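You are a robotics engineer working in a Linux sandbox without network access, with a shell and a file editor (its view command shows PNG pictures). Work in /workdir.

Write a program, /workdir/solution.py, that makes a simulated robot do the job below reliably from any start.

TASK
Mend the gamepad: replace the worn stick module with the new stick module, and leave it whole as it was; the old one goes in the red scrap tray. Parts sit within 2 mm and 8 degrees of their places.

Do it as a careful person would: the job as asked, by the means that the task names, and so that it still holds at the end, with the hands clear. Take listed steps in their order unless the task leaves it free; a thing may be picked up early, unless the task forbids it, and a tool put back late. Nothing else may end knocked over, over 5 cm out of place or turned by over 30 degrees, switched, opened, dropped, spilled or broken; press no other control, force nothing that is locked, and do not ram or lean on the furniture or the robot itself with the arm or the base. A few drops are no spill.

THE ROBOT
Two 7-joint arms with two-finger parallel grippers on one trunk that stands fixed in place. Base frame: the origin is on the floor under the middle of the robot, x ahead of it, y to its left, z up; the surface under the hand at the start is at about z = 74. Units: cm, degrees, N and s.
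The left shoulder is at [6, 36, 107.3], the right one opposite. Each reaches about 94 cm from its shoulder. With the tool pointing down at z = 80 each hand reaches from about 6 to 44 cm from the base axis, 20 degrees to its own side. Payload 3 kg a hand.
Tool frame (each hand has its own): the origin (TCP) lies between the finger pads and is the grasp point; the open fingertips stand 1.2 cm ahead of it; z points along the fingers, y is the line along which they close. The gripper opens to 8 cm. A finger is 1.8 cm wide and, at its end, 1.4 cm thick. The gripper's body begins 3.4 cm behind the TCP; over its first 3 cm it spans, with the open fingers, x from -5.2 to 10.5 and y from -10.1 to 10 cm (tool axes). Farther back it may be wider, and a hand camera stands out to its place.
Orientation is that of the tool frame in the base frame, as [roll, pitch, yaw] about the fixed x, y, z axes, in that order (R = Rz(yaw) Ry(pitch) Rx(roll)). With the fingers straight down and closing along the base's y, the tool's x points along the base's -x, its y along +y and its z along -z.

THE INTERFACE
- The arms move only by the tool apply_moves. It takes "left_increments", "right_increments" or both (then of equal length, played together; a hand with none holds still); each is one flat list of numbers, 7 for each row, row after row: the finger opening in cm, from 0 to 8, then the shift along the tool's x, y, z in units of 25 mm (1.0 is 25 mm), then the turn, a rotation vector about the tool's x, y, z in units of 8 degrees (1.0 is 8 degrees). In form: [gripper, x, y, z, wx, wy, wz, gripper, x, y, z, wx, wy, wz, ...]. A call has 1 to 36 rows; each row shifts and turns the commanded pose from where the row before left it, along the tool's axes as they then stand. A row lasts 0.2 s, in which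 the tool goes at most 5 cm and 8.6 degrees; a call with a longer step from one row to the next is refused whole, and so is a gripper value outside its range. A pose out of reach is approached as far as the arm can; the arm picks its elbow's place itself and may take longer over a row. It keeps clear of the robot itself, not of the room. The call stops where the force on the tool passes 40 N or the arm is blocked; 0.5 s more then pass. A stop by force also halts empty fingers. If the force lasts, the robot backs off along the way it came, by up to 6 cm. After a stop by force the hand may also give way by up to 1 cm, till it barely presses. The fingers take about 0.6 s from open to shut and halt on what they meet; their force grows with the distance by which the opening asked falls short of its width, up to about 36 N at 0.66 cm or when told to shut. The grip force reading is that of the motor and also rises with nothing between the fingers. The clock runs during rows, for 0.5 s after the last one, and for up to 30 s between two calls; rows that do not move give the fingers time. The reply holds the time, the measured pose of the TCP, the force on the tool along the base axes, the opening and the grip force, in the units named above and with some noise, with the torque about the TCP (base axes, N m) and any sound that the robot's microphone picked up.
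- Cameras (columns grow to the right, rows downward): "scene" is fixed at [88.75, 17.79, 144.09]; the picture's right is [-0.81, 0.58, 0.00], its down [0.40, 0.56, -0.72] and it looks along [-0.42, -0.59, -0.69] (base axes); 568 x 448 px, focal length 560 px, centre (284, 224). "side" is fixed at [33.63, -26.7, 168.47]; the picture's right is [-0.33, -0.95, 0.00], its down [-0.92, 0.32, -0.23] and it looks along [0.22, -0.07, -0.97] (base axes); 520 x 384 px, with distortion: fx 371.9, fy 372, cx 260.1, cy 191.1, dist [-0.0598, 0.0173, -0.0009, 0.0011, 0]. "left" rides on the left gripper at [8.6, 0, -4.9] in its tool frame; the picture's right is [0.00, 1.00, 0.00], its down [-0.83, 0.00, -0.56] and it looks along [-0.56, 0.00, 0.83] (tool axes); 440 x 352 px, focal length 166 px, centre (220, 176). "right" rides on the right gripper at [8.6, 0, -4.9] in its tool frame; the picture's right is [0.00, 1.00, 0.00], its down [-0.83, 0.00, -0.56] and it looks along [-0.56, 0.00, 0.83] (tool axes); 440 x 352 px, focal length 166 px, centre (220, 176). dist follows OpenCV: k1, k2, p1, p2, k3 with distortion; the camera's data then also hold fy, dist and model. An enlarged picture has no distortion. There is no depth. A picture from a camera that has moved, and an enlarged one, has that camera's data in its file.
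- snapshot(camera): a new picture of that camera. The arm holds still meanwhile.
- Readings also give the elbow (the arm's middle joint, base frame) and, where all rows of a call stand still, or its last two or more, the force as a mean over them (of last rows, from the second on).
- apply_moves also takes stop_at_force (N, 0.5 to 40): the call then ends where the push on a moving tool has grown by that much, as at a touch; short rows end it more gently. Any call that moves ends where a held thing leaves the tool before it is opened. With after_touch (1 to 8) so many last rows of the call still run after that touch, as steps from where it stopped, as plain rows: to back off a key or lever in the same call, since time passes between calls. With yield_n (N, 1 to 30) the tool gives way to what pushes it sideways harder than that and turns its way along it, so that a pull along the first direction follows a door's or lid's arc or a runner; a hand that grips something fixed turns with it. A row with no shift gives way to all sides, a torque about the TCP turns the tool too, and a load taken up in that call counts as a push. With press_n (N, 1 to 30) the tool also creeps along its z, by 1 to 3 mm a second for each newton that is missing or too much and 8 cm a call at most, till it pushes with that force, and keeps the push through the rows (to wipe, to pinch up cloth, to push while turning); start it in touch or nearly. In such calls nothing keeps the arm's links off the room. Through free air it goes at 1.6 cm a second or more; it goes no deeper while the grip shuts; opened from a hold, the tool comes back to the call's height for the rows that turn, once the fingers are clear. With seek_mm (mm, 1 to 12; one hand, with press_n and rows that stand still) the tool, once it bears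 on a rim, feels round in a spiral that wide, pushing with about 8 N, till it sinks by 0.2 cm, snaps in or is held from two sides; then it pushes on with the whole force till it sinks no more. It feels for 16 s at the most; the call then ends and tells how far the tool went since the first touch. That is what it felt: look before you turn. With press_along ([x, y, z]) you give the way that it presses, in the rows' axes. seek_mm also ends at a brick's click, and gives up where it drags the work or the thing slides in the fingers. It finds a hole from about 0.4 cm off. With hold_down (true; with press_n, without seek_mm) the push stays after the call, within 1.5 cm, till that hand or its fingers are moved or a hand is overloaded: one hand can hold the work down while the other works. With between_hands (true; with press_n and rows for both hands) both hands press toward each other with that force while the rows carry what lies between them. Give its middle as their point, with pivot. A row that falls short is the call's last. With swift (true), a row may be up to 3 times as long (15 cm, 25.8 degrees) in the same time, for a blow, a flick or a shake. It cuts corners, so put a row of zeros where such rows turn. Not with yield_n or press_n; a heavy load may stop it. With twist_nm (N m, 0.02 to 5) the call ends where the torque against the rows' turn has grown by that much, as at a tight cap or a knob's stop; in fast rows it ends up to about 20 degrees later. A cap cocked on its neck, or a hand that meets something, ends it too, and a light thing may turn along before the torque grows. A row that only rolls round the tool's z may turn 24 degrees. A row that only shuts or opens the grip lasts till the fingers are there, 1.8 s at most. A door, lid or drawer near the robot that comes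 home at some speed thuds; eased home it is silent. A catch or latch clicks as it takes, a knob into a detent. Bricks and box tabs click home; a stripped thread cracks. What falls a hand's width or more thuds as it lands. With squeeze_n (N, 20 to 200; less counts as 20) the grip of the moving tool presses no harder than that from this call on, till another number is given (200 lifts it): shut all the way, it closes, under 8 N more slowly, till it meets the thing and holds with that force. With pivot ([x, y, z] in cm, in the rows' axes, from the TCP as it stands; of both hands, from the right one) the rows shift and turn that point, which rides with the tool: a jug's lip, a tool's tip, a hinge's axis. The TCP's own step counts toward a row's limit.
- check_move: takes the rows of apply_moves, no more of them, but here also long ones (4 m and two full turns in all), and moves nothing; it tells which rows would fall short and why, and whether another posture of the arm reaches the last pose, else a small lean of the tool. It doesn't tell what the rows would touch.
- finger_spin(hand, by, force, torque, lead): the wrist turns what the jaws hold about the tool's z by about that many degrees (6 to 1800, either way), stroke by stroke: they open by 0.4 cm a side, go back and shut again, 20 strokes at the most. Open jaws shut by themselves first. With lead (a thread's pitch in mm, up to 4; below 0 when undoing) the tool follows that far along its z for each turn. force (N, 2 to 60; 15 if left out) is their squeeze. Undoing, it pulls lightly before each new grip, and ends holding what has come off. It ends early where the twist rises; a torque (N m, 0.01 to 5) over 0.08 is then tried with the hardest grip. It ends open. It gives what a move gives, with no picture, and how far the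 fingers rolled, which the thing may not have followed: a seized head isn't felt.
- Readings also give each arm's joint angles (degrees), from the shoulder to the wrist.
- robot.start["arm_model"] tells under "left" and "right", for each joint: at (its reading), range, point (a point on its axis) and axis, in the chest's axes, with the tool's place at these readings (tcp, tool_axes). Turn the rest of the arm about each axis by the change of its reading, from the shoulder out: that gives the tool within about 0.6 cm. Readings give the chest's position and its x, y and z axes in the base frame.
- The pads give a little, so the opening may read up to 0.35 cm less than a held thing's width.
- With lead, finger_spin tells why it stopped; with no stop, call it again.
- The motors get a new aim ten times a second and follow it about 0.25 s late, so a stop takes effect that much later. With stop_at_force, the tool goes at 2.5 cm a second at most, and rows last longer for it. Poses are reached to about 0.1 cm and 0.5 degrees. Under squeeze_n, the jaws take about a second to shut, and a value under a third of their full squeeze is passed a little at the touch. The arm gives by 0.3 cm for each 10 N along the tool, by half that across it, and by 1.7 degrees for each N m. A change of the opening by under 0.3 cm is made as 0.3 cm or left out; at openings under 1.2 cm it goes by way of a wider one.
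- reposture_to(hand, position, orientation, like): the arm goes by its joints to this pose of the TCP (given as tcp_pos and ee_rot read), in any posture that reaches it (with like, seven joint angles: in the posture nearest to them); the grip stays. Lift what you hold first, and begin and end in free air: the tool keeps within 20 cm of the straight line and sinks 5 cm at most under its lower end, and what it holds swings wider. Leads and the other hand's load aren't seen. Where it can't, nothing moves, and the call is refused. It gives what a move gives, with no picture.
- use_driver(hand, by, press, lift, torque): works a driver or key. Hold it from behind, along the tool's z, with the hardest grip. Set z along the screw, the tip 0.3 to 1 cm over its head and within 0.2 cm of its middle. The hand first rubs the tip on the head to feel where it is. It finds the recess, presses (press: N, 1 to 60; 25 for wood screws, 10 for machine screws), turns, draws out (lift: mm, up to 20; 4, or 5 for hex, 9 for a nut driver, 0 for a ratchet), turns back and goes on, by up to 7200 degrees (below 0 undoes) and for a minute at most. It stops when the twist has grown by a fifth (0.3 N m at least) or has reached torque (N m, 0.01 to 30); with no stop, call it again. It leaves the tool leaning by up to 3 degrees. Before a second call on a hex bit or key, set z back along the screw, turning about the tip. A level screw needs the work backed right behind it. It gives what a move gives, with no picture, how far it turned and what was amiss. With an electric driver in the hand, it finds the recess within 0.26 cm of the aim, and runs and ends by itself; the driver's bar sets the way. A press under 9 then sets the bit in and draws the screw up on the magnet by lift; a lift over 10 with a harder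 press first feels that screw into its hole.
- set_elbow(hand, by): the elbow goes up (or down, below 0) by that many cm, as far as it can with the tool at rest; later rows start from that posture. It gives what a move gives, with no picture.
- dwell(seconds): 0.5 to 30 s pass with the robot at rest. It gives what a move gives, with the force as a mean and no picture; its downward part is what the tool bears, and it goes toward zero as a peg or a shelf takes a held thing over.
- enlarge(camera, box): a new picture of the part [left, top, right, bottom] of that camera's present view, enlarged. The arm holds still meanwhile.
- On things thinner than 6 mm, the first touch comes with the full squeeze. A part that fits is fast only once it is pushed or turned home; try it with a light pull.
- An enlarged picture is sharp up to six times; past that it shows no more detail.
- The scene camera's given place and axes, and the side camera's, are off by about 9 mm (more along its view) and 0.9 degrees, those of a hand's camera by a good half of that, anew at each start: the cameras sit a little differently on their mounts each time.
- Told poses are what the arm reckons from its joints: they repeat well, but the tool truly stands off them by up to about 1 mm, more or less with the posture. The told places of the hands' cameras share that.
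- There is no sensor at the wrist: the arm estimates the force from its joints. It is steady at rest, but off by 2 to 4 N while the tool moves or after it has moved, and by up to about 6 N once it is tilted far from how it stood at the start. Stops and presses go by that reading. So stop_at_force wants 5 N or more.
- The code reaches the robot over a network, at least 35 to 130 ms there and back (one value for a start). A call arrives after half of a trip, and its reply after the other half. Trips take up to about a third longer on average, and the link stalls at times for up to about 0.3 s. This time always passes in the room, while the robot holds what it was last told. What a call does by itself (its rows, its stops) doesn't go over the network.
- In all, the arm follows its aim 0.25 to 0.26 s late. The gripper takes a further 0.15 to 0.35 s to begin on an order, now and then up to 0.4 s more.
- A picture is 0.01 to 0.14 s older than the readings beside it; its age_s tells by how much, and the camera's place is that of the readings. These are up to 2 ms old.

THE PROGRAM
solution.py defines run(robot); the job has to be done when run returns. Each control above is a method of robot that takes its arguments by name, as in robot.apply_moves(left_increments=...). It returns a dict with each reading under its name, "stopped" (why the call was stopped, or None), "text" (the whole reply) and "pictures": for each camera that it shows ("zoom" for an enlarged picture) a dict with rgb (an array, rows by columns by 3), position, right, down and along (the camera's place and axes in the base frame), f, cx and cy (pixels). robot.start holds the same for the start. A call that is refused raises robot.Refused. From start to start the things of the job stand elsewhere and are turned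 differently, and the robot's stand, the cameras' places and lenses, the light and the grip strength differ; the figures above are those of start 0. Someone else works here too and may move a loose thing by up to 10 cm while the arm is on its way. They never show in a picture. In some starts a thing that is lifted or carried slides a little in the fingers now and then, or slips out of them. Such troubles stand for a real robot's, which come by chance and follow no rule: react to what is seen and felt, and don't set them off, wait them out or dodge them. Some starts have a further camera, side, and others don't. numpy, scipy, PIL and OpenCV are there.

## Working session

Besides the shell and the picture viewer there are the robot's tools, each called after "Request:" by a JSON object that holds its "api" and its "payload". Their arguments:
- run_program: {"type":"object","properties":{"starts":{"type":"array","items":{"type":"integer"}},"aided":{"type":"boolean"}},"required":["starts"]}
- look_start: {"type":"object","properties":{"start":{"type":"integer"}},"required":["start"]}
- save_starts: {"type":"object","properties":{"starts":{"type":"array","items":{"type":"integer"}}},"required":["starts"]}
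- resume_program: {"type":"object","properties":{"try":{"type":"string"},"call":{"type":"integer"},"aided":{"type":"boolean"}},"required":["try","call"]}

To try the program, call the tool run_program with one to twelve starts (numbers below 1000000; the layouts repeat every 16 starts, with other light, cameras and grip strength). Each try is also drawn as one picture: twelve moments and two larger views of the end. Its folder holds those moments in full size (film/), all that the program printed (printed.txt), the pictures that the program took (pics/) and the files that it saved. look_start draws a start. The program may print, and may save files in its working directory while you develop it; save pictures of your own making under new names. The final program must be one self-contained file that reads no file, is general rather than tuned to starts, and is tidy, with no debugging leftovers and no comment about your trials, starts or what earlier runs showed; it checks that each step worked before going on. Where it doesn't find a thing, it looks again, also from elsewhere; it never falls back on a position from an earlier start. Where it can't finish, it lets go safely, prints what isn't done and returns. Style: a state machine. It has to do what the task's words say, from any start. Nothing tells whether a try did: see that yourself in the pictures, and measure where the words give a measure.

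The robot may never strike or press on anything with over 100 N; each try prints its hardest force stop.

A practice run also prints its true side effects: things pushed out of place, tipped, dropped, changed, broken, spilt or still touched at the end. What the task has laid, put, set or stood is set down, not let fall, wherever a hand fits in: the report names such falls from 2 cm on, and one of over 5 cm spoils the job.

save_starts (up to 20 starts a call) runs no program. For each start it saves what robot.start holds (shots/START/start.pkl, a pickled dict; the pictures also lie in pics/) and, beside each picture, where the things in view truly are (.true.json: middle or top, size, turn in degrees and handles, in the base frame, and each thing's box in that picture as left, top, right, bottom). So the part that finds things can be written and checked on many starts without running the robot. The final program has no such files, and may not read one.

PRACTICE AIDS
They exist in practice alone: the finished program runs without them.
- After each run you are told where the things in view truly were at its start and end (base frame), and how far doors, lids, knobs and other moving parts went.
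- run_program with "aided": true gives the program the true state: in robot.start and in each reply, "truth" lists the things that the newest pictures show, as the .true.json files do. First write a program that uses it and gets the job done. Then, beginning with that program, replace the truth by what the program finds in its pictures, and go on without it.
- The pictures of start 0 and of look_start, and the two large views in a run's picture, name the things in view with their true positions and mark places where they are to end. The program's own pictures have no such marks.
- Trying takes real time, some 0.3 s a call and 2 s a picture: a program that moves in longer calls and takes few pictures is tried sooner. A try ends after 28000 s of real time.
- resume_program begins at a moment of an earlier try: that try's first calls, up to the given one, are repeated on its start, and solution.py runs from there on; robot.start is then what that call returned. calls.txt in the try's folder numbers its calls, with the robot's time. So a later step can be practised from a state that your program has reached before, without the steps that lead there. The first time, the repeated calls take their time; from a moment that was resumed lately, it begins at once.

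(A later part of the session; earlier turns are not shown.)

Request:
{"api": "run_program", "payload": {"starts": [16,17,18,19,20,21,22,23,24,25,26,27], "aided": true}}

```text
start 16: the program ran to its end; ended at 22 s after 18 calls; force stops 0; side effects: none; picture: runs/020_start16/film.png
truly, at the start (base frame, cm): gamepad shell middle [48.5, -26.6, 75.9], turned -104.0 degrees; stick module middle [60.9, -18.2, 76.0], turned -112.0 degrees; faceplate middle [50.5, -27.1, 76.8], turned -104.0 degrees; thumb cap middle [50.0, -25.0, 78.1], turned -104.0 degrees; thumb cap middle [49.1, -28.7, 78.1], turned -104.0 degrees; direction disc middle [52.2, -22.6, 77.7], turned -104.0 degrees; red scrap tray top [65.8, -31.8, 74.4], turned 56.0 degrees; wiring chart middle [84.4, 16.5, 92.8], turned -90.0 degrees; blue plug middle [52.4, 2.4, 74.6], turned -90.0 degrees; blue plug middle [52.4, -2.4, 74.6], turned -90.0 degrees; orange plug middle [52.4, 8.6, 74.5], turned -90.0 degrees; orange plug middle [52.4, 13.4, 74.5], turned -90.0 degrees; pink parts holder middle [60.9, -18.2, 74.5], turned -112.0 degrees; green plug middle [52.7, 19.6, 74.6], turned -90.0 degrees; blue lead middle [41.2, 0.0, 74.3]; orange lead middle [41.2, 11.0, 74.3]
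truly, at the end (base frame, cm): gamepad shell middle [48.5, -26.6, 75.9], turned -104.0 degrees; stick module middle [60.9, -18.2, 76.0], turned -112.0 degrees; faceplate middle [50.5, -27.1, 76.8], turned -104.0 degrees; thumb cap middle [50.0, -25.0, 78.1], turned -104.0 degrees; thumb cap middle [49.1, -28.7, 78.1], turned -104.0 degrees; direction disc middle [52.2, -22.6, 77.7], turned -104.0 degrees; red scrap tray top [65.8, -31.8, 74.4], turned 56.0 degrees; green lead middle [41.2, 22.0, 74.3]; pink parts holder middle [60.9, -18.2, 74.5], turned -112.0 degrees; small spray bottle middle [49.0, 44.5, 79.3], turned -90.0 degrees; red scrap tray middle [65.8, -31.8, 75.0], turned -124.0 degrees; orange lead middle [41.2, 11.0, 74.3]; blue plug middle [52.4, -2.4, 74.6], turned -90.0 degrees; green plug middle [52.7, 24.4, 74.6], turned -90.0 degrees; blue lead middle [41.2, 0.0, 74.3]; green plug middle [52.7, 19.6, 74.6], turned -90.0 degrees
 4.7 [39.94, -48.7, 105.48] [180.0, 0.1, -180.0] F [0.2, -1.0, -0.2] w 8.01 0.0 None []
 7.9 [41.12, -33.95, 109.09] [179.8, -15.0, 180.0] F [0.3, -1.2, -3.4] w 8.01 0.0 None []
 10.2 [65.79, -36.04, 105.94] [180.0, -25.1, 179.9] F [0.1, -2.5, -2.6] w 8.01 0.0 None []
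 12.5 [57.45, -11.95, 105.99] [-179.9, -25.0, 160.1] F [0.6, -0.7, -3.8] w 8.01 0.0 None []
 15.0 [42.54, -27.08, 104.92] [179.9, 0.1, 109.9] F [0.5, -0.9, -1.5] w 8.01 0.1 None []
 18.8 [42.51, -27.07, 104.93] [180.0, 0.0, -140.1] F [-1.2, -0.4, -2.2] w 8.01 0.1 None []
 22.2 [42.5, -27.06, 104.92] [179.9, -0.2, -50.2] F [0.0, -1.4, -2.3] w 8.01 0.0 None []

start 17: the program ran to its end; ended at 22 s after 18 calls; force stops 0; side effects: none; picture: runs/020_start17/film.png
truly, at the start (base frame, cm): gamepad shell middle [57.9, -29.5, 75.9], turned -93.0 degrees; stick module middle [74.2, -14.2, 76.0], turned -85.0 degrees; faceplate middle [59.9, -29.6, 76.8], turned -93.0 degrees; thumb cap middle [59.1, -27.7, 78.1], turned -93.0 degrees; thumb cap middle [58.9, -31.4, 78.1], turned -93.0 degrees; direction disc middle [60.8, -24.8, 77.7], turned -93.0 degrees; red scrap tray top [55.0, -9.5, 74.4], turned 90.0 degrees; red scrap tray middle [55.0, -9.5, 75.0], turned -90.0 degrees; blue lead middle [46.2, 5.0, 74.3]; blue plug middle [57.4, 2.6, 74.6], turned -90.0 degrees; blue plug middle [57.4, 7.4, 74.6], turned -90.0 degrees; orange plug middle [57.4, 13.6, 74.5], turned -90.0 degrees; orange lead middle [46.2, 16.0, 74.3]; orange plug middle [57.4, 18.4, 74.5], turned -90.0 degrees; pink parts holder middle [74.2, -14.2, 74.5], turned -85.0 degrees; green plug middle [57.7, 24.6, 74.6], turned -90.0 degrees
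truly, at the end (base frame, cm): gamepad shell middle [57.9, -29.5, 75.9], turned -93.0 degrees; stick module middle [74.2, -14.2, 76.0], turned -85.0 degrees; faceplate middle [59.9, -29.6, 76.8], turned -93.0 degrees; thumb cap middle [59.1, -27.7, 78.1], turned -93.0 degrees; thumb cap middle [58.9, -31.4, 78.1], turned -93.0 degrees; direction disc middle [60.8, -24.8, 77.7], turned -93.0 degrees; red scrap tray top [55.0, -9.5, 74.4], turned 90.0 degrees; red scrap tray middle [55.0, -9.5, 75.0], turned -90.0 degrees; green lead middle [46.2, 27.0, 74.3]; lens brush middle [47.0, 49.0, 78.4], turned -90.0 degrees; orange lead middle [46.2, 16.0, 74.3]; pink parts holder middle [74.2, -14.2, 74.5], turned -85.0 degrees; small spray bottle middle [54.0, 49.5, 79.3], turned -90.0 degrees; green plug middle [57.7, 29.4, 74.6], turned -90.0 degrees; green plug middle [57.7, 24.6, 74.6], turned -90.0 degrees; gamepad leaflet middle [90.8, -28.9, 87.3], turned -98.0 degrees
 4.6 [35.63, -44.51, 109.05] [-180.0, 0.0, -179.9] F [-0.9, -0.1, 0.1] w 8.0 0.0 None []
 7.3 [41.03, -33.99, 109.12] [-179.9, -15.0, 180.0] F [-1.4, 1.0, 0.1] w 8.0 0.0 None []
 9.7 [65.74, -36.05, 105.97] [180.0, -25.0, 179.9] F [-0.2, 0.4, 1.5] w 8.0 0.1 None []
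 12.0 [57.41, -11.94, 105.97] [179.8, -24.8, 160.0] F [-1.4, 1.7, 1.1] w 8.0 0.1 None []
 14.6 [51.89, -29.57, 104.97] [-179.8, -0.1, 109.8] F [-1.2, 2.0, -0.1] w 8.0 0.0 None []
 18.4 [51.93, -29.57, 104.95] [179.9, 0.1, -140.2] F [-1.5, 0.9, 0.1] w 8.0 0.0 None []
 21.9 [51.91, -29.53, 104.92] [179.8, 0.0, -50.0] F [-1.4, 0.8, 1.0] w 8.0 0.0 None []

start 18: the program ran to its end; ended at 22 s after 18 calls; force stops 0; side effects: none; picture: runs/020_start18/film.png
truly, at the start (base frame, cm): gamepad shell middle [60.4, -31.9, 75.9], turned -108.0 degrees; stick module middle [64.2, -17.3, 76.0], turned -109.0 degrees; faceplate middle [62.3, -32.5, 76.8], turned -108.0 degrees; thumb cap middle [62.1, -30.4, 78.1], turned -108.0 degrees; thumb cap middle [60.8, -34.0, 78.1], turned -108.0 degrees; direction disc middle [64.4, -28.1, 77.7], turned -108.0 degrees; red scrap tray top [52.0, -13.0, 74.4], turned 16.0 degrees; blue lead middle [41.2, 5.0, 74.3]; blue plug middle [52.4, 2.6, 74.6], turned -90.0 degrees; red scrap tray middle [52.0, -13.0, 75.0], turned -164.0 degrees; blue plug middle [52.4, 7.4, 74.6], turned -90.0 degrees; orange lead middle [41.2, 16.0, 74.3]; orange plug middle [52.4, 13.6, 74.5], turned -90.0 degrees; orange plug middle [52.4, 18.4, 74.5], turned -90.0 degrees; pink parts holder middle [64.2, -17.3, 74.5], turned -109.0 degrees
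truly, at the end (base frame, cm): gamepad shell middle [60.4, -31.9, 75.9], turned -108.0 degrees; stick module middle [64.2, -17.3, 76.0], turned -109.0 degrees; faceplate middle [62.3, -32.5, 76.8], turned -108.0 degrees; thumb cap middle [62.1, -30.4, 78.1], turned -108.0 degrees; thumb cap middle [60.8, -34.0, 78.1], turned -108.0 degrees; direction disc middle [64.4, -28.1, 77.7], turned -108.0 degrees; red scrap tray top [52.0, -13.0, 74.4], turned 16.0 degrees; pink parts holder middle [64.2, -17.3, 74.5], turned -109.0 degrees; green lead middle [41.2, 27.0, 74.3]; red scrap tray middle [52.0, -13.0, 75.0], turned -164.0 degrees; lens brush middle [42.0, 49.0, 78.4], turned -90.0 degrees; orange lead middle [41.2, 16.0, 74.3]; gamepad leaflet middle [86.9, -27.4, 87.3], turned -94.0 degrees; small spray bottle middle [49.0, 49.5, 79.3], turned -90.0 degrees; green plug middle [52.7, 29.4, 74.6], turned -90.0 degrees; green plug middle [52.7, 24.6, 74.6], turned -90.0 degrees
 3.8 [48.8, -44.69, 106.52] [-180.0, 0.0, -179.9] F [0.5, 2.1, -0.4] w 8.0 0.1 None []
 6.9 [41.07, -34.01, 109.09] [-179.9, -14.8, -179.9] F [-0.6, 2.4, 0.2] w 8.0 0.0 None []
 9.2 [65.7, -35.93, 106.01] [179.9, -24.9, -179.9] F [-0.4, -0.1, -0.5] w 8.0 0.1 None []
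 11.6 [57.41, -11.91, 106.04] [179.9, -25.0, 160.0] F [-1.2, 1.5, -0.4] w 8.0 0.2 None []
 14.1 [54.26, -32.48, 104.98] [179.8, -0.1, 110.0] F [-1.1, 0.5, -0.2] w 8.0 0.0 None []
 18.0 [54.27, -32.48, 104.97] [179.8, 0.1, -140.1] F [0.6, 0.4, 0.3] w 8.0 0.1 None []
 21.4 [54.24, -32.45, 104.99] [-179.9, -0.1, -50.2] F [0.2, 0.6, -0.7] w 8.0 0.0 None []

start 19: the program ran to its end; ended at 22 s after 18 calls; force stops 0; side effects: none; picture: runs/020_start19/film.png
truly, at the start (base frame, cm): gamepad shell middle [67.4, -40.4, 75.9], turned -100.0 degrees; stick module middle [71.1, -18.0, 76.0], turned -96.0 degrees; faceplate middle [69.4, -40.7, 76.8], turned -100.0 degrees; thumb cap middle [68.8, -38.7, 78.1], turned -100.0 degrees; thumb cap middle [68.2, -42.4, 78.1], turned -100.0 degrees; direction disc middle [70.8, -36.1, 77.7], turned -100.0 degrees; red scrap tray top [59.5, -19.1, 74.4], turned -149.0 degrees; blue lead middle [51.2, 0.0, 74.3]; orange lead middle [51.2, 11.0, 74.3]; blue plug middle [62.4, -2.4, 74.6], turned -90.0 degrees; blue plug middle [62.4, 2.4, 74.6], turned -90.0 degrees; red scrap tray middle [59.5, -19.1, 75.0], turned 31.0 degrees; orange plug middle [62.4, 8.6, 74.5], turned -90.0 degrees; orange plug middle [62.4, 13.4, 74.5], turned -90.0 degrees; green lead middle [51.2, 22.0, 74.3]
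truly, at the end (base frame, cm): gamepad shell middle [67.4, -40.4, 75.9], turned -100.0 degrees; stick module middle [71.1, -18.0, 76.0], turned -96.0 degrees; faceplate middle [69.4, -40.7, 76.8], turned -100.0 degrees; thumb cap middle [68.8, -38.7, 78.1], turned -100.0 degrees; thumb cap middle [68.2, -42.4, 78.1], turned -100.0 degrees; direction disc middle [70.8, -36.1, 77.7], turned -100.0 degrees; red scrap tray top [59.5, -19.1, 74.4], turned -149.0 degrees; gamepad leaflet middle [87.5, -35.8, 87.3], turned -91.0 degrees; red scrap tray middle [59.5, -19.1, 75.0], turned 31.0 degrees; pink parts holder middle [71.1, -18.0, 74.5], turned -96.0 degrees; lens brush middle [52.0, 44.0, 78.4], turned -90.0 degrees; green lead middle [51.2, 22.0, 74.3]; small spray bottle middle [59.0, 44.5, 79.3], turned -90.0 degrees; orange lead middle [51.2, 11.0, 74.3]
 3.8 [32.66, -45.48, 107.83] [179.9, 0.0, -180.0] F [-0.1, 0.2, 1.2] w 8.0 0.0 None []
 6.9 [41.04, -34.04, 109.08] [-179.9, -15.1, 180.0] F [0.7, -1.0, 0.6] w 8.0 0.0 None []
 9.4 [65.76, -36.03, 105.98] [179.9, -25.0, -179.8] F [1.1, -0.3, -0.8] w 8.0 0.0 None []
 11.8 [57.41, -11.96, 105.99] [-179.9, -25.1, 159.9] F [1.2, -0.1, 0.4] w 8.0 0.1 None []
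 14.5 [61.33, -36.01, 104.98] [180.0, -0.1, 110.0] F [-1.6, -1.2, -1.0] w 8.0 0.1 None []
 18.4 [61.39, -36.03, 104.96] [-179.9, 0.0, -140.0] F [-0.6, -1.4, 0.7] w 8.0 0.1 None []
 22.0 [61.39, -35.95, 104.98] [180.0, 0.0, -50.1] F [0.1, -0.1, -0.6] w 8.0 0.1 None []

start 20: the program ran to its end; ended at 22 s after 18 calls; force stops 0; side effects: none; picture: runs/020_start20/film.png
truly, at the start (base frame, cm): gamepad shell middle [49.1, -36.5, 75.9], turned -90.0 degrees; stick module middle [55.1, -14.4, 76.0], turned -103.0 degrees; faceplate middle [51.1, -36.5, 76.8], turned -90.0 degrees; thumb cap middle [50.2, -34.6, 78.1], turned -90.0 degrees; thumb cap middle [50.2, -38.4, 78.1], turned -90.0 degrees; direction disc middle [51.7, -31.7, 77.7], turned -90.0 degrees; red scrap tray top [45.0, -9.5, 74.4], turned 90.0 degrees; pink parts holder middle [55.1, -14.4, 74.5], turned -103.0 degrees; red scrap tray middle [45.0, -9.5, 75.0], turned -90.0 degrees; blue plug middle [47.4, 2.6, 74.6], turned -90.0 degrees; blue plug middle [47.4, 7.4, 74.6], turned -90.0 degrees; gamepad leaflet middle [82.1, -28.2, 87.3], turned -97.0 degrees; orange plug middle [47.4, 13.6, 74.5], turned -90.0 degrees; blue lead middle [36.2, 5.0, 74.3]; wiring chart middle [79.4, 21.5, 92.8], turned -90.0 degrees; orange plug middle [47.4, 18.4, 74.5], turned -90.0 degrees
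truly, at the end (base frame, cm): gamepad shell middle [49.1, -36.5, 75.9], turned -90.0 degrees; stick module middle [55.1, -14.4, 76.0], turned -103.0 degrees; faceplate middle [51.1, -36.5, 76.8], turned -90.0 degrees; thumb cap middle [50.2, -34.6, 78.1], turned -90.0 degrees; thumb cap middle [50.2, -38.4, 78.1], turned -90.0 degrees; direction disc middle [51.7, -31.7, 77.7], turned -90.0 degrees; red scrap tray top [45.0, -9.5, 74.4], turned 90.0 degrees; green lead middle [36.2, 27.0, 74.3]; lens brush middle [37.0, 49.0, 78.4], turned -90.0 degrees; orange lead middle [36.2, 16.0, 74.3]; green plug middle [47.7, 29.4, 74.6], turned -90.0 degrees; small spray bottle middle [44.0, 49.5, 79.3], turned -90.0 degrees; green plug middle [47.7, 24.6, 74.6], turned -90.0 degrees; pink parts holder middle [55.1, -14.4, 74.5], turned -103.0 degrees; orange plug middle [47.4, 18.4, 74.5], turned -90.0 degrees; red scrap tray middle [45.0, -9.5, 75.0], turned -90.0 degrees
 5.4 [28.5, -39.21, 104.65] [179.9, 0.0, -179.7] F [0.1, 0.6, -1.0] w 8.0 0.2 None []
 8.4 [41.12, -33.99, 109.13] [179.9, -14.8, 179.9] F [1.1, 0.2, -0.9] w 8.0 0.1 None []
 10.8 [65.78, -36.01, 105.95] [179.9, -25.1, -179.8] F [0.5, -0.3, -0.2] w 8.0 0.1 None []
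 13.2 [57.4, -11.92, 106.06] [180.0, -25.1, 160.0] F [1.2, -0.8, -1.6] w 8.0 0.0 None []
 15.8 [43.11, -36.0, 105.01] [179.9, -0.1, 110.0] F [0.0, 1.2, -0.6] w 8.0 0.1 None []
 19.1 [43.1, -35.96, 105.02] [179.9, -0.1, 168.9] F [-0.7, -0.6, 0.3] w 8.0 0.0 stopped in row 9 (right hand): the arm was blocked (forearm on something outside); the commanded pose is now the measured one []
      >> ['the right forearm leant on something, up to 15 N', 'stops so far: 1', 'stopped in row 9 (right hand): the arm was blocked (forearm on something outside); the commanded pose is now the measured one']
 22.2 [43.1, -36.12, 104.95] [-179.8, -0.5, -164.8] F [1.0, 0.6, -0.9] w 8.0 0.0 stopped in row 5 (right hand): the arm was blocked (forearm on something outside); the commanded pose is now the measured one []
      >> ['the right forearm leant on something, up to 67 N', 'hardest press of base, trunk or arm so far: 66 N', 'stops so far: 2', 'stopped in row 5 (right hand): the arm was blocked (forearm on something outside); the commanded pose is now the measured one']

start 21: the program ran to its end; ended at 21 s after 18 calls; force stops 0; side effects: none; picture: runs/020_start21/film.png
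truly, at the start (base frame, cm): gamepad shell middle [68.8, -41.3, 75.9], turned -117.0 degrees; stick module middle [77.6, -25.7, 76.0], turned -71.0 degrees; faceplate middle [70.6, -42.3, 76.8], turned -117.0 degrees; thumb cap middle [70.6, -40.1, 78.1], turned -117.0 degrees; thumb cap middle [68.9, -43.5, 78.1], turned -117.0 degrees; direction disc middle [73.3, -38.2, 77.7], turned -117.0 degrees; red scrap tray top [56.0, -24.2, 74.4], turned 54.0 degrees; blue lead middle [51.2, 0.0, 74.3]; blue plug middle [62.4, -2.4, 74.6], turned -90.0 degrees; orange lead middle [51.2, 11.0, 74.3]; blue plug middle [62.4, 2.4, 74.6], turned -90.0 degrees; orange plug middle [62.4, 8.6, 74.5], turned -90.0 degrees; orange plug middle [62.4, 13.4, 74.5], turned -90.0 degrees; red scrap tray middle [56.0, -24.2, 75.0], turned -126.0 degrees; green lead middle [51.2, 22.0, 74.3]; green plug middle [62.7, 19.6, 74.6], turned -90.0 degrees
truly, at the end (base frame, cm): gamepad shell middle [68.8, -41.3, 75.9], turned -117.0 degrees; stick module middle [77.6, -25.7, 76.0], turned -71.0 degrees; faceplate middle [70.6, -42.3, 76.8], turned -117.0 degrees; thumb cap middle [70.6, -40.1, 78.1], turned -117.0 degrees; thumb cap middle [68.9, -43.5, 78.1], turned -117.0 degrees; direction disc middle [73.3, -38.2, 77.7], turned -117.0 degrees; red scrap tray top [56.0, -24.2, 74.4], turned 54.0 degrees; red scrap tray middle [56.0, -24.2, 75.0], turned -126.0 degrees; pink parts holder middle [77.6, -25.7, 74.5], turned -71.0 degrees; gamepad leaflet middle [95.2, -33.9, 87.3], turned -98.0 degrees; lens brush middle [52.0, 44.0, 78.4], turned -90.0 degrees; green lead middle [51.2, 22.0, 74.3]; small spray bottle middle [59.0, 44.5, 79.3], turned -90.0 degrees; orange lead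 middle [51.2, 11.0, 74.3]
 4.1 [39.36, -42.14, 100.99] [-180.0, -0.1, -179.8] F [-0.2, 0.1, -0.4] w 7.99 0.1 None []
 6.8 [41.06, -34.04, 109.11] [179.8, -14.9, -179.7] F [0.8, 0.5, -1.8] w 7.99 0.0 None []
 9.0 [65.79, -36.01, 106.01] [180.0, -25.1, 179.9] F [0.4, 0.6, -2.1] w 7.99 0.0 None []
 11.2 [57.44, -11.97, 105.97] [-180.0, -25.2, 160.1] F [-0.2, 0.2, -2.3] w 7.99 0.0 None []
 13.7 [62.57, -36.1, 105.0] [-179.9, 0.0, 109.8] F [-1.2, -0.3, -1.9] w 7.99 0.0 None []
 17.5 [62.61, -36.06, 104.99] [180.0, -0.1, -140.0] F [-0.5, 0.6, -2.2] w 7.99 0.0 None []
 20.9 [62.6, -35.96, 104.97] [179.8, 0.0, -50.0] F [-0.2, -0.7, -1.7] w 7.99 0.0 None []

start 22: the program ran to its end; ended at 23 s after 18 calls; force stops 0; side effects: none; picture: runs/020_start22/film.png
truly, at the start (base frame, cm): gamepad shell middle [50.8, -35.6, 75.9], turned -84.0 degrees; stick module middle [47.8, -9.2, 76.0], turned -75.0 degrees; faceplate middle [52.8, -35.4, 76.8], turned -84.0 degrees; thumb cap middle [51.7, -33.6, 78.1], turned -84.0 degrees; thumb cap middle [52.1, -37.3, 78.1], turned -84.0 degrees; direction disc middle [52.9, -30.5, 77.7], turned -84.0 degrees; red scrap tray top [53.4, -19.7, 74.4], turned -55.0 degrees; pink parts holder middle [47.8, -9.2, 74.5], turned -75.0 degrees; blue plug middle [47.4, 2.6, 74.6], turned -90.0 degrees; blue plug middle [47.4, 7.4, 74.6], turned -90.0 degrees; blue lead middle [36.2, 5.0, 74.3]; red scrap tray middle [53.4, -19.7, 75.0], turned 125.0 degrees; orange plug middle [47.4, 13.6, 74.5], turned -90.0 degrees; orange plug middle [47.4, 18.4, 74.5], turned -90.0 degrees; orange lead middle [36.2, 16.0, 74.3]; green plug middle [47.7, 24.6, 74.6], turned -90.0 degrees
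truly, at the end (base frame, cm): gamepad shell middle [50.8, -35.6, 75.9], turned -84.0 degrees; stick module middle [47.8, -9.2, 76.0], turned -75.0 degrees; faceplate middle [52.8, -35.4, 76.8], turned -84.0 degrees; thumb cap middle [51.7, -33.6, 78.1], turned -84.0 degrees; thumb cap middle [52.1, -37.3, 78.1], turned -84.0 degrees; direction disc middle [52.9, -30.5, 77.7], turned -84.0 degrees; red scrap tray top [53.4, -19.7, 74.4], turned -55.0 degrees; green lead middle [36.2, 27.0, 74.3]; red scrap tray middle [53.4, -19.7, 75.0], turned 125.0 degrees; lens brush middle [37.0, 49.0, 78.4], turned -90.0 degrees; orange lead middle [36.2, 16.0, 74.3]; green plug middle [47.7, 29.4, 74.6], turned -90.0 degrees; green plug middle [47.7, 24.6, 74.6], turned -90.0 degrees; small spray bottle middle [44.0, 49.5, 79.3], turned -90.0 degrees; orange plug middle [47.4, 18.4, 74.5], turned -90.0 degrees; pink parts holder middle [47.8, -9.2, 74.5], turned -75.0 degrees
 4.4 [35.33, -41.31, 104.44] [-180.0, 0.0, -179.9] F [0.8, 0.9, -1.0] w 7.99 0.1 None []
 7.2 [41.01, -33.97, 109.09] [-179.9, -15.1, -180.0] F [1.4, 0.5, -2.1] w 7.99 0.1 None []
 9.6 [65.7, -35.97, 105.93] [180.0, -25.0, 180.0] F [3.6, 0.5, 0.4] w 7.99 0.1 None []
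 12.0 [57.48, -11.96, 105.99] [179.9, -25.0, 160.0] F [1.7, 0.0, -1.0] w 7.99 0.1 None []
 14.6 [44.74, -35.33, 104.92] [-179.9, 0.0, 109.9] F [0.5, 0.1, -1.0] w 7.99 0.0 None []
 19.6 [44.74, -35.63, 104.78] [-179.5, -0.5, -162.0] F [1.1, 1.0, -0.6] w 7.99 0.0 stopped in row 13 (right hand): the arm was blocked (forearm on something outside); the commanded pose is now the measured one []
      >> ['the right forearm leant on something, up to 68 N', 'hardest press of base, trunk or arm so far: 68 N', 'stops so far: 1', 'stopped in row 13 (right hand): the arm was blocked (forearm on something outside); the commanded pose is now the measured one']
 23.1 [44.7, -35.81, 104.65] [-179.4, -0.7, -137.5] F [0.9, 0.6, 0.3] w 7.99 0.1 stopped in row 5 (right hand): the arm was blocked (forearm on something outside); the commanded pose is now the measured one []
      >> ['the right forearm leant on something, up to 66 N', 'hardest press of base, trunk or arm so far: 68 N', 'stops so far: 2', 'stopped in row 5 (right hand): the arm was blocked (forearm on something outside); the commanded pose is now the measured one']

start 23: the program ran to its end; ended at 23 s after 18 calls; force stops 0; side effects: none; picture: runs/020_start23/film.png
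truly, at the start (base frame, cm): gamepad shell middle [60.2, -38.6, 75.9], turned -46.0 degrees; stick module middle [66.5, -18.1, 76.0], turned -96.0 degrees; faceplate middle [61.7, -37.2, 76.8], turned -46.0 degrees; thumb cap middle [59.7, -36.4, 78.1], turned -46.0 degrees; thumb cap middle [62.3, -39.2, 78.1], turned -46.0 degrees; direction disc middle [58.8, -33.3, 77.7], turned -46.0 degrees; red scrap tray top [57.4, -15.4, 74.4], turned 92.0 degrees; wiring chart middle [89.4, 11.5, 92.8], turned -90.0 degrees; blue plug middle [57.4, -2.6, 74.6], turned -90.0 degrees; orange plug middle [57.4, 3.6, 74.5], turned -90.0 degrees; blue plug middle [57.5, -7.4, 74.6], turned -90.0 degrees; orange plug middle [57.4, 8.4, 74.5], turned -90.0 degrees; red scrap tray middle [57.4, -15.4, 75.0], turned -88.0 degrees; pink parts holder middle [66.5, -18.1, 74.5], turned -96.0 degrees; green plug middle [57.7, 14.6, 74.6], turned -90.0 degrees; blue lead middle [46.2, -5.0, 74.3]
truly, at the end (base frame, cm): gamepad shell middle [60.2, -38.6, 75.9], turned -46.0 degrees; stick module middle [66.5, -18.1, 76.0], turned -96.0 degrees; faceplate middle [61.7, -37.2, 76.8], turned -46.0 degrees; thumb cap middle [59.7, -36.4, 78.1], turned -46.0 degrees; thumb cap middle [62.3, -39.2, 78.1], turned -46.0 degrees; direction disc middle [58.8, -33.3, 77.7], turned -46.0 degrees; red scrap tray top [57.4, -15.4, 74.4], turned 92.0 degrees; red scrap tray middle [57.4, -15.4, 75.0], turned -88.0 degrees; pink parts holder middle [66.5, -18.1, 74.5], turned -96.0 degrees; green lead middle [46.2, 17.0, 74.3]; gamepad leaflet middle [87.6, -38.3, 87.3], turned -97.0 degrees; blue plug middle [57.5, -7.4, 74.6], turned -90.0 degrees; blue lead middle [46.2, -5.0, 74.3];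 orange lead middle [46.2, 6.0, 74.3]; green plug middle [57.7, 19.4, 74.6], turned -90.0 degrees
 4.9 [39.22, -54.56, 104.97] [180.0, 0.0, -179.9] F [-1.3, -0.3, 0.2] w 7.99 0.1 None []
 8.4 [41.06, -34.06, 109.16] [179.9, -14.7, -179.9] F [0.7, 0.9, 0.0] w 7.99 0.2 None []
 10.7 [65.72, -36.0, 105.98] [-179.8, -24.8, 179.9] F [0.6, -0.3, 0.7] w 7.99 0.1 None []
 12.9 [57.39, -11.99, 105.98] [-179.9, -25.1, 159.8] F [0.1, 0.5, 0.7] w 7.99 0.1 None []
 15.4 [53.64, -36.09, 104.95] [179.9, -0.2, 110.0] F [1.1, 0.9, -1.0] w 7.99 0.1 None []
 19.2 [53.67, -36.04, 104.98] [180.0, 0.0, -140.2] F [0.5, -1.7, 0.8] w 7.99 0.1 None []
 22.6 [53.65, -36.04, 104.97] [179.9, -0.1, -50.0] F [-0.5, 0.9, -0.6] w 7.99 0.0 None []

start 24: the program ran to its end; ended at 22 s after 18 calls; force stops 0; side effects: none; picture: runs/020_start24/film.png
truly, at the start (base frame, cm): gamepad shell middle [60.9, -33.0, 75.9], turned -85.0 degrees; stick module middle [66.6, -17.9, 76.0], turned -88.0 degrees; faceplate middle [62.9, -32.8, 76.8], turned -85.0 degrees; thumb cap middle [61.8, -31.0, 78.1], turned -85.0 degrees; thumb cap middle [62.1, -34.8, 78.1], turned -85.0 degrees; direction disc middle [63.1, -28.0, 77.7], turned -85.0 degrees; red scrap tray top [60.0, -9.5, 74.4], turned 90.0 degrees; blue plug middle [62.4, 2.6, 74.6], turned -90.0 degrees; blue plug middle [62.4, 7.4, 74.6], turned -90.0 degrees; blue lead middle [51.2, 5.0, 74.3]; orange plug middle [62.4, 13.6, 74.5], turned -90.0 degrees; red scrap tray middle [60.0, -9.5, 75.0], turned -90.0 degrees; orange lead middle [51.2, 16.0, 74.3]; orange plug middle [62.4, 18.4, 74.5], turned -90.0 degrees; green plug middle [62.7, 24.6, 74.6], turned -90.0 degrees; pink parts holder middle [66.6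, -17.9, 74.5], turned -88.0 degrees
truly, at the end (base frame, cm): gamepad shell middle [60.9, -33.0, 75.9], turned -85.0 degrees; stick module middle [66.6, -17.9, 76.0], turned -88.0 degrees; faceplate middle [62.9, -32.8, 76.8], turned -85.0 degrees; thumb cap middle [61.8, -31.0, 78.1], turned -85.0 degrees; thumb cap middle [62.1, -34.8, 78.1], turned -85.0 degrees; direction disc middle [63.1, -28.0, 77.7], turned -85.0 degrees; red scrap tray top [60.0, -9.5, 74.4], turned 90.0 degrees; pink parts holder middle [66.6, -17.9, 74.5], turned -88.0 degrees; red scrap tray middle [60.0, -9.5, 75.0], turned -90.0 degrees; gamepad leaflet middle [87.2, -30.0, 87.3], turned -87.0 degrees; green lead middle [51.2, 27.0, 74.3]; orange lead middle [51.2, 16.0, 74.3]
 4.2 [34.8, -43.85, 105.3] [-180.0, 0.0, -179.9] F [1.1, 1.2, 0.4] w 8.01 0.1 None []
 7.0 [41.0, -33.98, 109.09] [180.0, -14.8, -179.9] F [1.1, 0.8, -0.8] w 8.01 0.0 None []
 9.5 [65.71, -35.98, 106.01] [-179.8, -25.0, -180.0] F [-0.1, -0.1, -1.1] w 8.01 0.1 None []
 11.9 [57.4, -12.01, 106.05] [-179.9, -24.9, 159.8] F [-0.2, -0.2, -1.2] w 8.01 0.1 None []
 14.5 [54.88, -32.85, 104.99] [-180.0, -0.1, 110.0] F [1.4, 1.9, 0.1] w 8.01 0.1 None []
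 18.4 [54.89, -32.81, 104.91] [179.7, 0.0, -140.2] F [0.3, 1.8, 1.3] w 8.01 0.1 None []
 22.0 [54.88, -32.83, 104.96] [-180.0, 0.2, -50.1] F [0.9, 1.1, 0.1] w 8.01 0.0 None []

start 25: the program ran to its end; ended at 23 s after 18 calls; force stops 0; side effects: none; picture: runs/020_start25/film.png
truly, at the start (base frame, cm): gamepad shell middle [53.7, -44.4, 75.9], turned -80.0 degrees; stick module middle [63.0, -28.7, 76.0], turned -98.0 degrees; faceplate middle [55.6, -44.0, 76.8], turned -80.0 degrees; thumb cap middle [54.4, -42.3, 78.1], turned -80.0 degrees; thumb cap middle [55.1, -46.0, 78.1], turned -80.0 degrees; direction disc middle [55.4, -39.2, 77.7], turned -80.0 degrees; red scrap tray top [48.2, -21.3, 74.4], turned -87.0 degrees; blue plug middle [47.5, -7.4, 74.6], turned -90.0 degrees; blue plug middle [47.4, -2.6, 74.6], turned -90.0 degrees; orange plug middle [47.4, 3.6, 74.5], turned -90.0 degrees; blue lead middle [36.2, -5.0, 74.3]; orange plug middle [47.4, 8.4, 74.5], turned -90.0 degrees; red scrap tray middle [48.2, -21.3, 75.0], turned 93.0 degrees; orange lead middle [36.2, 6.0, 74.3]; green plug middle [47.7, 14.6, 74.6], turned -90.0 degrees; green plug middle [47.7, 19.4, 74.6], turned -90.0 degrees
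truly, at the end (base frame, cm): gamepad shell middle [53.7, -44.4, 75.9], turned -80.0 degrees; stick module middle [63.0, -28.7, 76.0], turned -98.0 degrees; faceplate middle [55.6, -44.0, 76.8], turned -80.0 degrees; thumb cap middle [54.4, -42.3, 78.1], turned -80.0 degrees; thumb cap middle [55.1, -46.0, 78.1], turned -80.0 degrees; direction disc middle [55.4, -39.2, 77.7], turned -80.0 degrees; red scrap tray top [48.2, -21.3, 74.4], turned -87.0 degrees; red scrap tray middle [48.2, -21.3, 75.0], turned 93.0 degrees; pink parts holder middle [63.0, -28.7, 74.5], turned -98.0 degrees; green lead middle [36.2, 17.0, 74.3]; gamepad leaflet middle [79.5, -37.0, 87.3], turned -91.0 degrees; green plug middle [47.7, 19.4, 74.6], turned -90.0 degrees; green plug middle [47.7, 14.6, 74.6], turned -90.0 degrees; blue plug middle [47.5, -7.4, 74.6], turned -90.0 degrees; orange lead middle [36.2, 6.0, 74.3]; orange plug middle [47.4, 8.4, 74.5], turned -90.0 degrees
 4.6 [41.37, -53.12, 106.85] [180.0, -0.1, -179.9] F [-0.3, 0.0, -1.6] w 7.99 0.0 None []
 8.0 [41.13, -34.04, 109.14] [179.9, -15.1, -179.8] F [-1.6, 0.1, 0.2] w 7.99 0.1 None []
 10.5 [65.8, -36.01, 105.98] [180.0, -25.0, 179.8] F [-0.6, 2.1, 0.6] w 7.99 0.0 None []
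 12.9 [57.51, -11.97, 105.98] [180.0, -25.0, 160.1] F [-1.0, 1.1, 0.4] w 7.99 0.1 None []
 15.6 [47.64, -36.02, 105.02] [179.8, 0.0, 109.9] F [-0.9, 0.5, -0.3] w 7.99 0.0 None []
 19.5 [47.67, -36.0, 104.97] [179.8, -0.1, -139.9] F [-1.2, 1.5, 0.3] w 7.99 0.0 None []
 23.1 [47.67, -36.03, 104.93] [180.0, 0.1, -49.9] F [-0.9, 1.0, 0.6] w 7.99 0.1 None []

start 26: the program ran to its end; ended at 23 s after 18 calls; force stops 0; side effects: none; picture: runs/020_start26/film.png
truly, at the start (base frame, cm): gamepad shell middle [69.0, -42.3, 75.9], turned -21.0 degrees; stick module middle [78.5, -17.3, 76.0], turned -90.0 degrees; faceplate middle [69.7, -40.5, 76.8], turned -21.0 degrees; thumb cap middle [67.6, -40.6, 78.1], turned -21.0 degrees; thumb cap middle [71.2, -42.0, 78.1], turned -21.0 degrees; direction disc middle [65.4, -38.2, 77.7], turned -21.0 degrees; red scrap tray top [65.0, -14.5, 74.4], turned 90.0 degrees; red scrap tray middle [65.0, -14.5, 75.0], turned -90.0 degrees; blue lead middle [56.2, 0.0, 74.3]; blue plug middle [67.4, -2.4, 74.6], turned -90.0 degrees; blue plug middle [67.4, 2.4, 74.6], turned -90.0 degrees; orange lead middle [56.2, 11.0, 74.3]; orange plug middle [67.4, 8.6, 74.5], turned -90.0 degrees; pink parts holder middle [78.5, -17.3, 74.5], turned -90.0 degrees; orange plug middle [67.4, 13.4, 74.5], turned -90.0 degrees
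truly, at the end (base frame, cm): gamepad shell middle [69.0, -42.3, 75.9], turned -21.0 degrees; stick module middle [78.5, -17.3, 76.0], turned -90.0 degrees; faceplate middle [69.7, -40.5, 76.8], turned -21.0 degrees; thumb cap middle [67.6, -40.6, 78.1], turned -21.0 degrees; thumb cap middle [71.2, -42.0, 78.1], turned -21.0 degrees; direction disc middle [65.4, -38.2, 77.7], turned -21.0 degrees; red scrap tray top [65.0, -14.5, 74.4], turned 90.0 degrees; red scrap tray middle [65.0, -14.5, 75.0], turned -90.0 degrees; pink parts holder middle [78.5, -17.3, 74.5], turned -90.0 degrees; lens brush middle [57.0, 44.0, 78.4], turned -90.0 degrees; green lead middle [56.2, 22.0, 74.3]
 5.2 [41.4, -44.19, 105.72] [180.0, -0.1, -179.8] F [0.7, -0.2, -0.2] w 7.99 0.1 None []
 8.1 [41.06, -33.94, 109.09] [-180.0, -15.1, 179.8] F [0.6, -0.1, -0.6] w 7.99 0.1 None []
 10.5 [65.75, -35.97, 105.93] [-179.8, -25.0, 179.7] F [0.2, 0.0, -1.2] w 7.99 0.0 None []
 13.0 [57.4, -11.92, 105.97] [-179.8, -24.9, 159.8] F [0.5, -0.4, 0.4] w 7.99 0.1 None []
 15.7 [61.67, -35.99, 104.97] [179.9, 0.0, 109.7] F [0.3, 0.4, 0.8] w 7.99 0.0 None []
 19.6 [61.69, -35.97, 104.97] [-180.0, 0.1, -140.2] F [1.8, -0.7, 0.4] w 7.99 0.0 None []
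 23.2 [61.7, -35.97, 104.97] [179.9, 0.1, -50.1] F [0.3, 0.2, 0.0] w 7.99 0.0 None []

start 27: the program ran to its end; ended at 22 s after 18 calls; force stops 0; side effects: none; picture: runs/020_start27/film.png
truly, at the start (base frame, cm): gamepad shell middle [62.6, -32.9, 75.9], turned -39.0 degrees; stick module middle [65.4, -15.4, 76.0], turned -74.0 degrees; faceplate middle [63.9, -31.4, 76.8], turned -39.0 degrees; thumb cap middle [61.9, -30.8, 78.1], turned -39.0 degrees; thumb cap middle [64.8, -33.3, 78.1], turned -39.0 degrees; direction disc middle [60.6, -27.8, 77.7], turned -39.0 degrees; red scrap tray top [53.2, -14.4, 74.4], turned 83.0 degrees; blue plug middle [57.4, 2.6, 74.6], turned -90.0 degrees; blue plug middle [57.4, 7.4, 74.6], turned -90.0 degrees; red scrap tray middle [53.2, -14.4, 75.0], turned -97.0 degrees; blue lead middle [46.2, 5.0, 74.3]; pink parts holder middle [65.4, -15.4, 74.5], turned -74.0 degrees; orange plug middle [57.4, 13.6, 74.5], turned -90.0 degrees; orange lead middle [46.2, 16.0, 74.3]; orange plug middle [57.4, 18.4, 74.5], turned -90.0 degrees; green plug middle [57.7, 24.6, 74.6], turned -90.0 degrees
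truly, at the end (base frame, cm): gamepad shell middle [62.6, -32.9, 75.9], turned -39.0 degrees; stick module middle [65.4, -15.4, 76.0], turned -74.0 degrees; faceplate middle [63.9, -31.4, 76.8], turned -39.0 degrees; thumb cap middle [61.9, -30.8, 78.1], turned -39.0 degrees; thumb cap middle [64.8, -33.3, 78.1], turned -39.0 degrees; direction disc middle [60.6, -27.8, 77.7], turned -39.0 degrees; red scrap tray top [53.2, -14.4, 74.4], turned 83.0 degrees; red scrap tray middle [53.2, -14.4, 75.0], turned -97.0 degrees; pink parts holder middle [65.4, -15.4, 74.5], turned -74.0 degrees; green lead middle [46.2, 27.0, 74.3]; orange lead middle [46.2, 16.0, 74.3]; gamepad leaflet middle [90.0, -23.4, 87.3], turned -96.0 degrees; green plug middle [57.7, 29.4, 74.6], turned -90.0 degrees; green plug middle [57.7, 24.6, 74.6], turned -90.0 degrees; orange plug middle [57.4, 18.4, 74.5], turned -90.0 degrees; blue lead middle [46.2, 5.0, 74.3]
 4.4 [34.58, -44.04, 109.07] [179.9, 0.0, -179.9] F [0.2, 0.7, 1.8] w 8.0 0.1 None []
 7.2 [41.02, -34.01, 109.11] [179.9, -15.1, -179.8] F [0.8, -0.1, 1.3] w 8.0 0.0 None []
 9.7 [65.72, -36.05, 105.97] [-179.9, -25.1, 179.8] F [0.6, 0.1, 1.6] w 8.0 0.0 None []
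 12.1 [57.42, -11.93, 106.07] [-179.8, -25.0, 160.0] F [0.8, 0.8, 1.8] w 8.0 0.1 None []
 14.8 [55.88, -31.43, 104.98] [179.9, -0.1, 109.7] F [-0.2, 1.4, 1.8] w 8.0 0.0 None []
 18.7 [55.89, -31.43, 104.99] [-180.0, 0.1, -140.0] F [0.4, 0.2, 0.6] w 8.0 0.1 None []
 22.2 [55.87, -31.39, 104.99] [-180.0, 0.0, -50.0] F [-0.8, 0.1, 0.4] w 8.0 0.0 None []
```

```bash
cd /workdir; python - <<'E'
import pickle,numpy as np
for s in (16,20,22,25,27):
    V=pickle.load(open(f'runs/020_start{s}/survey.pkl','rb'))
    print(s)
    for v in V:
        if v['tag']=='pad': print('  ',v['tcp'],v['rot'],v['joints'])
E
cat runs/020_start20/calls.txt | cut -c1-200; ls runs/020_start20/film
```

```text
16
   [41.12, -33.95, 109.09] [179.8, -15.0, 180.0] [-13.1, -26.9, 14.1, 139.7, 6.2, 81.6, -3.0]
   [65.79, -36.04, 105.94] [180.0, -25.1, 179.9] [-11.3, 27.1, 14.5, 80.8, -5.2, 98.0, 3.7]
   [57.45, -11.95, 105.99] [-179.9, -25.0, 160.1] [1.3, 16.6, 20.7, 98.0, 10.6, 85.4, 39.5]
   [42.54, -27.08, 104.92] [179.9, 0.1, 109.9] [-8.4, -31.2, 21.2, 150.8, 12.5, 59.1, 73.5]
   [42.51, -27.07, 104.93] [180.0, 0.0, -140.1] [12.6, -29.1, 1.1, 151.0, 0.7, 58.1, -26.7]
   [42.5, -27.06, 104.92] [179.9, -0.2, -50.2] [29.2, -30.1, -14.8, 150.9, -8.8, 58.7, -108.8]
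20
   [41.12, -33.99, 109.13] [179.9, -14.8, 179.9] [14.5, -26.6, -10.4, 139.9, -3.1, 81.2, 6.8]
   [65.78, -36.01, 105.95] [179.9, -25.1, -179.8] [10.2, 27.0, -13.2, 80.7, 4.7, 98.1, -3.5]
   [57.4, -11.92, 106.06] [180.0, -25.1, 160.0] [24.4, 15.7, -5.4, 97.7, 17.0, 86.9, 35.0]
   [43.11, -36.0, 105.01] [179.9, -0.1, 110.0] [11.9, -30.8, -11.4, 151.7, -6.7, 58.7, 75.5]
   [43.1, -35.96, 105.02] [179.9, -0.1, 168.9] [19.6, -31.7, -18.7, 151.4, -11.1, 59.5, 20.3]
   [43.1, -36.12, 104.95] [-179.8, -0.5, -164.8] [20.4, -31.6, -19.5, 151.2, -12.0, 59.9, -5.4]
22
   [41.01, -33.97, 109.09] [-179.9, -15.1, -180.0] [13.1, -26.5, -9.0, 139.9, -2.7, 81.4, 6.2]
   [65.7, -35.97, 105.93] [180.0, -25.0, 180.0] [9.2, 26.6, -11.8, 81.1, 4.2, 97.8, -2.9]
   [57.48, -11.96, 105.99] [179.9, -25.0, 160.0] [23.1, 15.7, -4.0, 97.7, 16.6, 86.6, 35.1]
   [44.74, -35.33, 104.92] [-179.9, 0.0, 109.9] [11.8, -27.2, -10.3, 149.1, -5.6, 57.9, 75.6]
   [44.74, -35.63, 104.78] [-179.5, -0.5, -162.0] [23.3, -28.5, -21.5, 148.8, -12.5, 58.9, -7.2]
   [44.7, -35.81, 104.65] [-179.4, -0.7, -137.5] [23.1, -28.5, -21.5, 149.1, -12.9, 58.6, -31.6]
25
   [41.13, -34.04, 109.14] [179.9, -15.1, -179.8] [-14.7, -27.0, 15.5, 139.6, 6.6, 81.8, -3.7]
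   [65.8, -36.01, 105.98] [180.0, -25.0, 179.8] [-12.5, 27.2, 16.2, 80.8, -5.8, 98.0, 4.3]
   [57.51, -11.97, 105.98] [180.0, -25.0, 160.1] [-2.2, 17.1, 24.6, 97.9, 9.6, 85.3, 40.2]
   [47.64, -36.02, 105.02] [179.8, 0.0, 109.9] [-16.9, -22.4, 16.2, 144.5, 7.3, 57.1, 64.3]
   [47.67, -36.0, 104.97] [179.8, -0.1, -139.9] [0.6, -21.2, -0.6, 144.3, -0.2, 57.1, -39.9]
   [47.67, -36.03, 104.93] [180.0, 0.1, -49.9] [14.6, -22.0, -14.0, 144.4, -6.1, 57.1, -125.2]
27
   [41.02, -34.01, 109.11] [179.9, -15.1, -179.8] [-6.0, -26.4, 7.8, 139.9, 3.7, 81.5, -0.7]
   [65.72, -36.05, 105.97] [-179.9, -25.1, 179.8] [-5.8, 26.4, 7.4, 81.0, -2.6, 97.8, 2.0]
   [57.42, -11.93, 106.07] [-179.8, -25.0, 160.0] [7.1, 16.1, 14.1, 97.8, 12.2, 85.9, 38.4]
   [55.88, -31.43, 104.98] [179.9, -0.1, 109.7] [-0.3, -6.6, 5.4, 129.5, 0.9, 57.0, 74.8]
   [55.89, -31.43, 104.99] [-180.0, 0.1, -140.0] [5.3, -6.6, -0.1, 129.5, 0.0, 57.0, -34.8]
   [55.87, -31.39, 104.99] [-180.0, 0.0, -50.0] [9.8, -6.6, -4.5, 129.5, -0.6, 57.1, -124.2]
1 2.0 s apply_moves
2 5.4 s apply_moves
3 7.0 s apply_moves
4 8.4 s apply_moves
5 8.5 s snapshot
6 8.6 s enlarge
7 10.8 s apply_moves
8 10.9 s snapshot
9 11.0 s enlarge
10 13.2 s apply_moves
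11 13.3 s snapshot
12 13.4 s enlarge
13 15.8 s apply_moves
14 15.9 s enlarge
15 19.1 s apply_moves
16 19.2 s enlarge
17 22.2 s apply_moves
18 22.3 s enlarge
00_0s.png
01_0s.png
02_5s.png
03_5s.png
04_11s.png
05_11s.png
06_16s.png
07_16s.png
08_22s.png
09_22s.png
10_22s.png
11_22s.png
```

View /workdir/runs/020_start20/film.png

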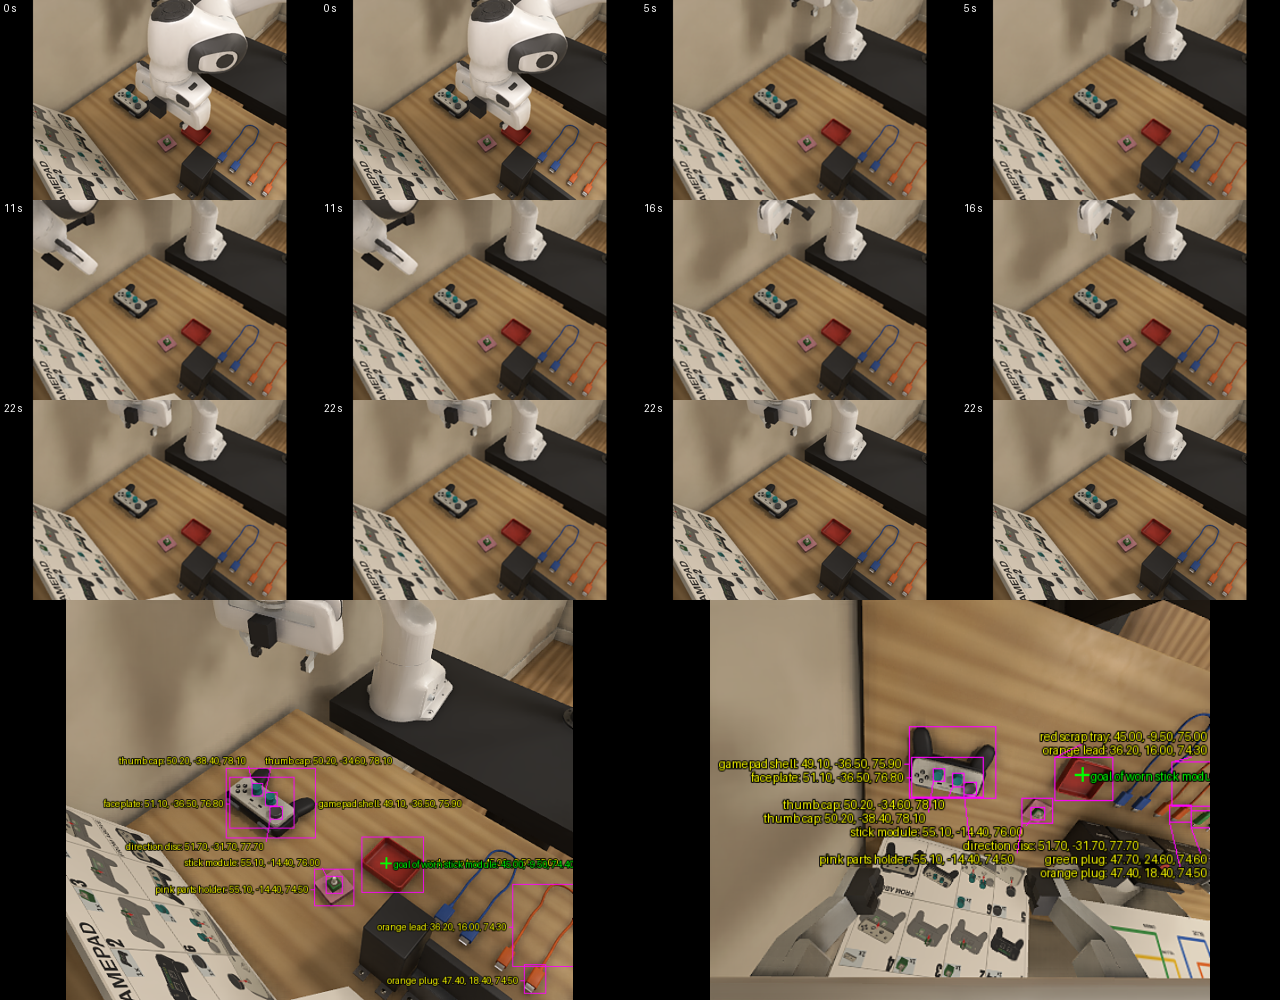

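```bash
cd /workdir; cat > dev/cols.py <<'E'
import pickle,numpy as np,cv2
np.set_printoptions(precision=2,suppress=True,linewidth=200)
def proj(v,P):
    d=np.array(P)-v['position']; a=d@v['along']; return v['cx']+v['f']*(d@v['right'])/a, v['cy']+v['f']*(d@v['down'])/a
ims=[]
for s in range(16,28):
    V=pickle.load(open(f'runs/020_start{s}/survey.pkl','rb'))
    ims.append(np.hstack([V[i]['rgb'] for i in (0,2,4,3)]))
M=np.vstack(ims[:4]); cv2.imwrite('/tmp/a.png',M[...,::-1])
M=np.vstack([cv2.resize(np.hstack([pickle.load(open(f'runs/020_start{s}/survey.pkl','rb'))[i]['rgb'] for s in range(k,k+6)]),None,fx=.7,fy=.7,interpolation=cv2.INTER_AREA) for k in (16,22) for i in (3,6)]); cv2.imwrite('/tmp/b.png',M[...,::-1])
E
python dev/cols.py
```

```text
(no output)
```

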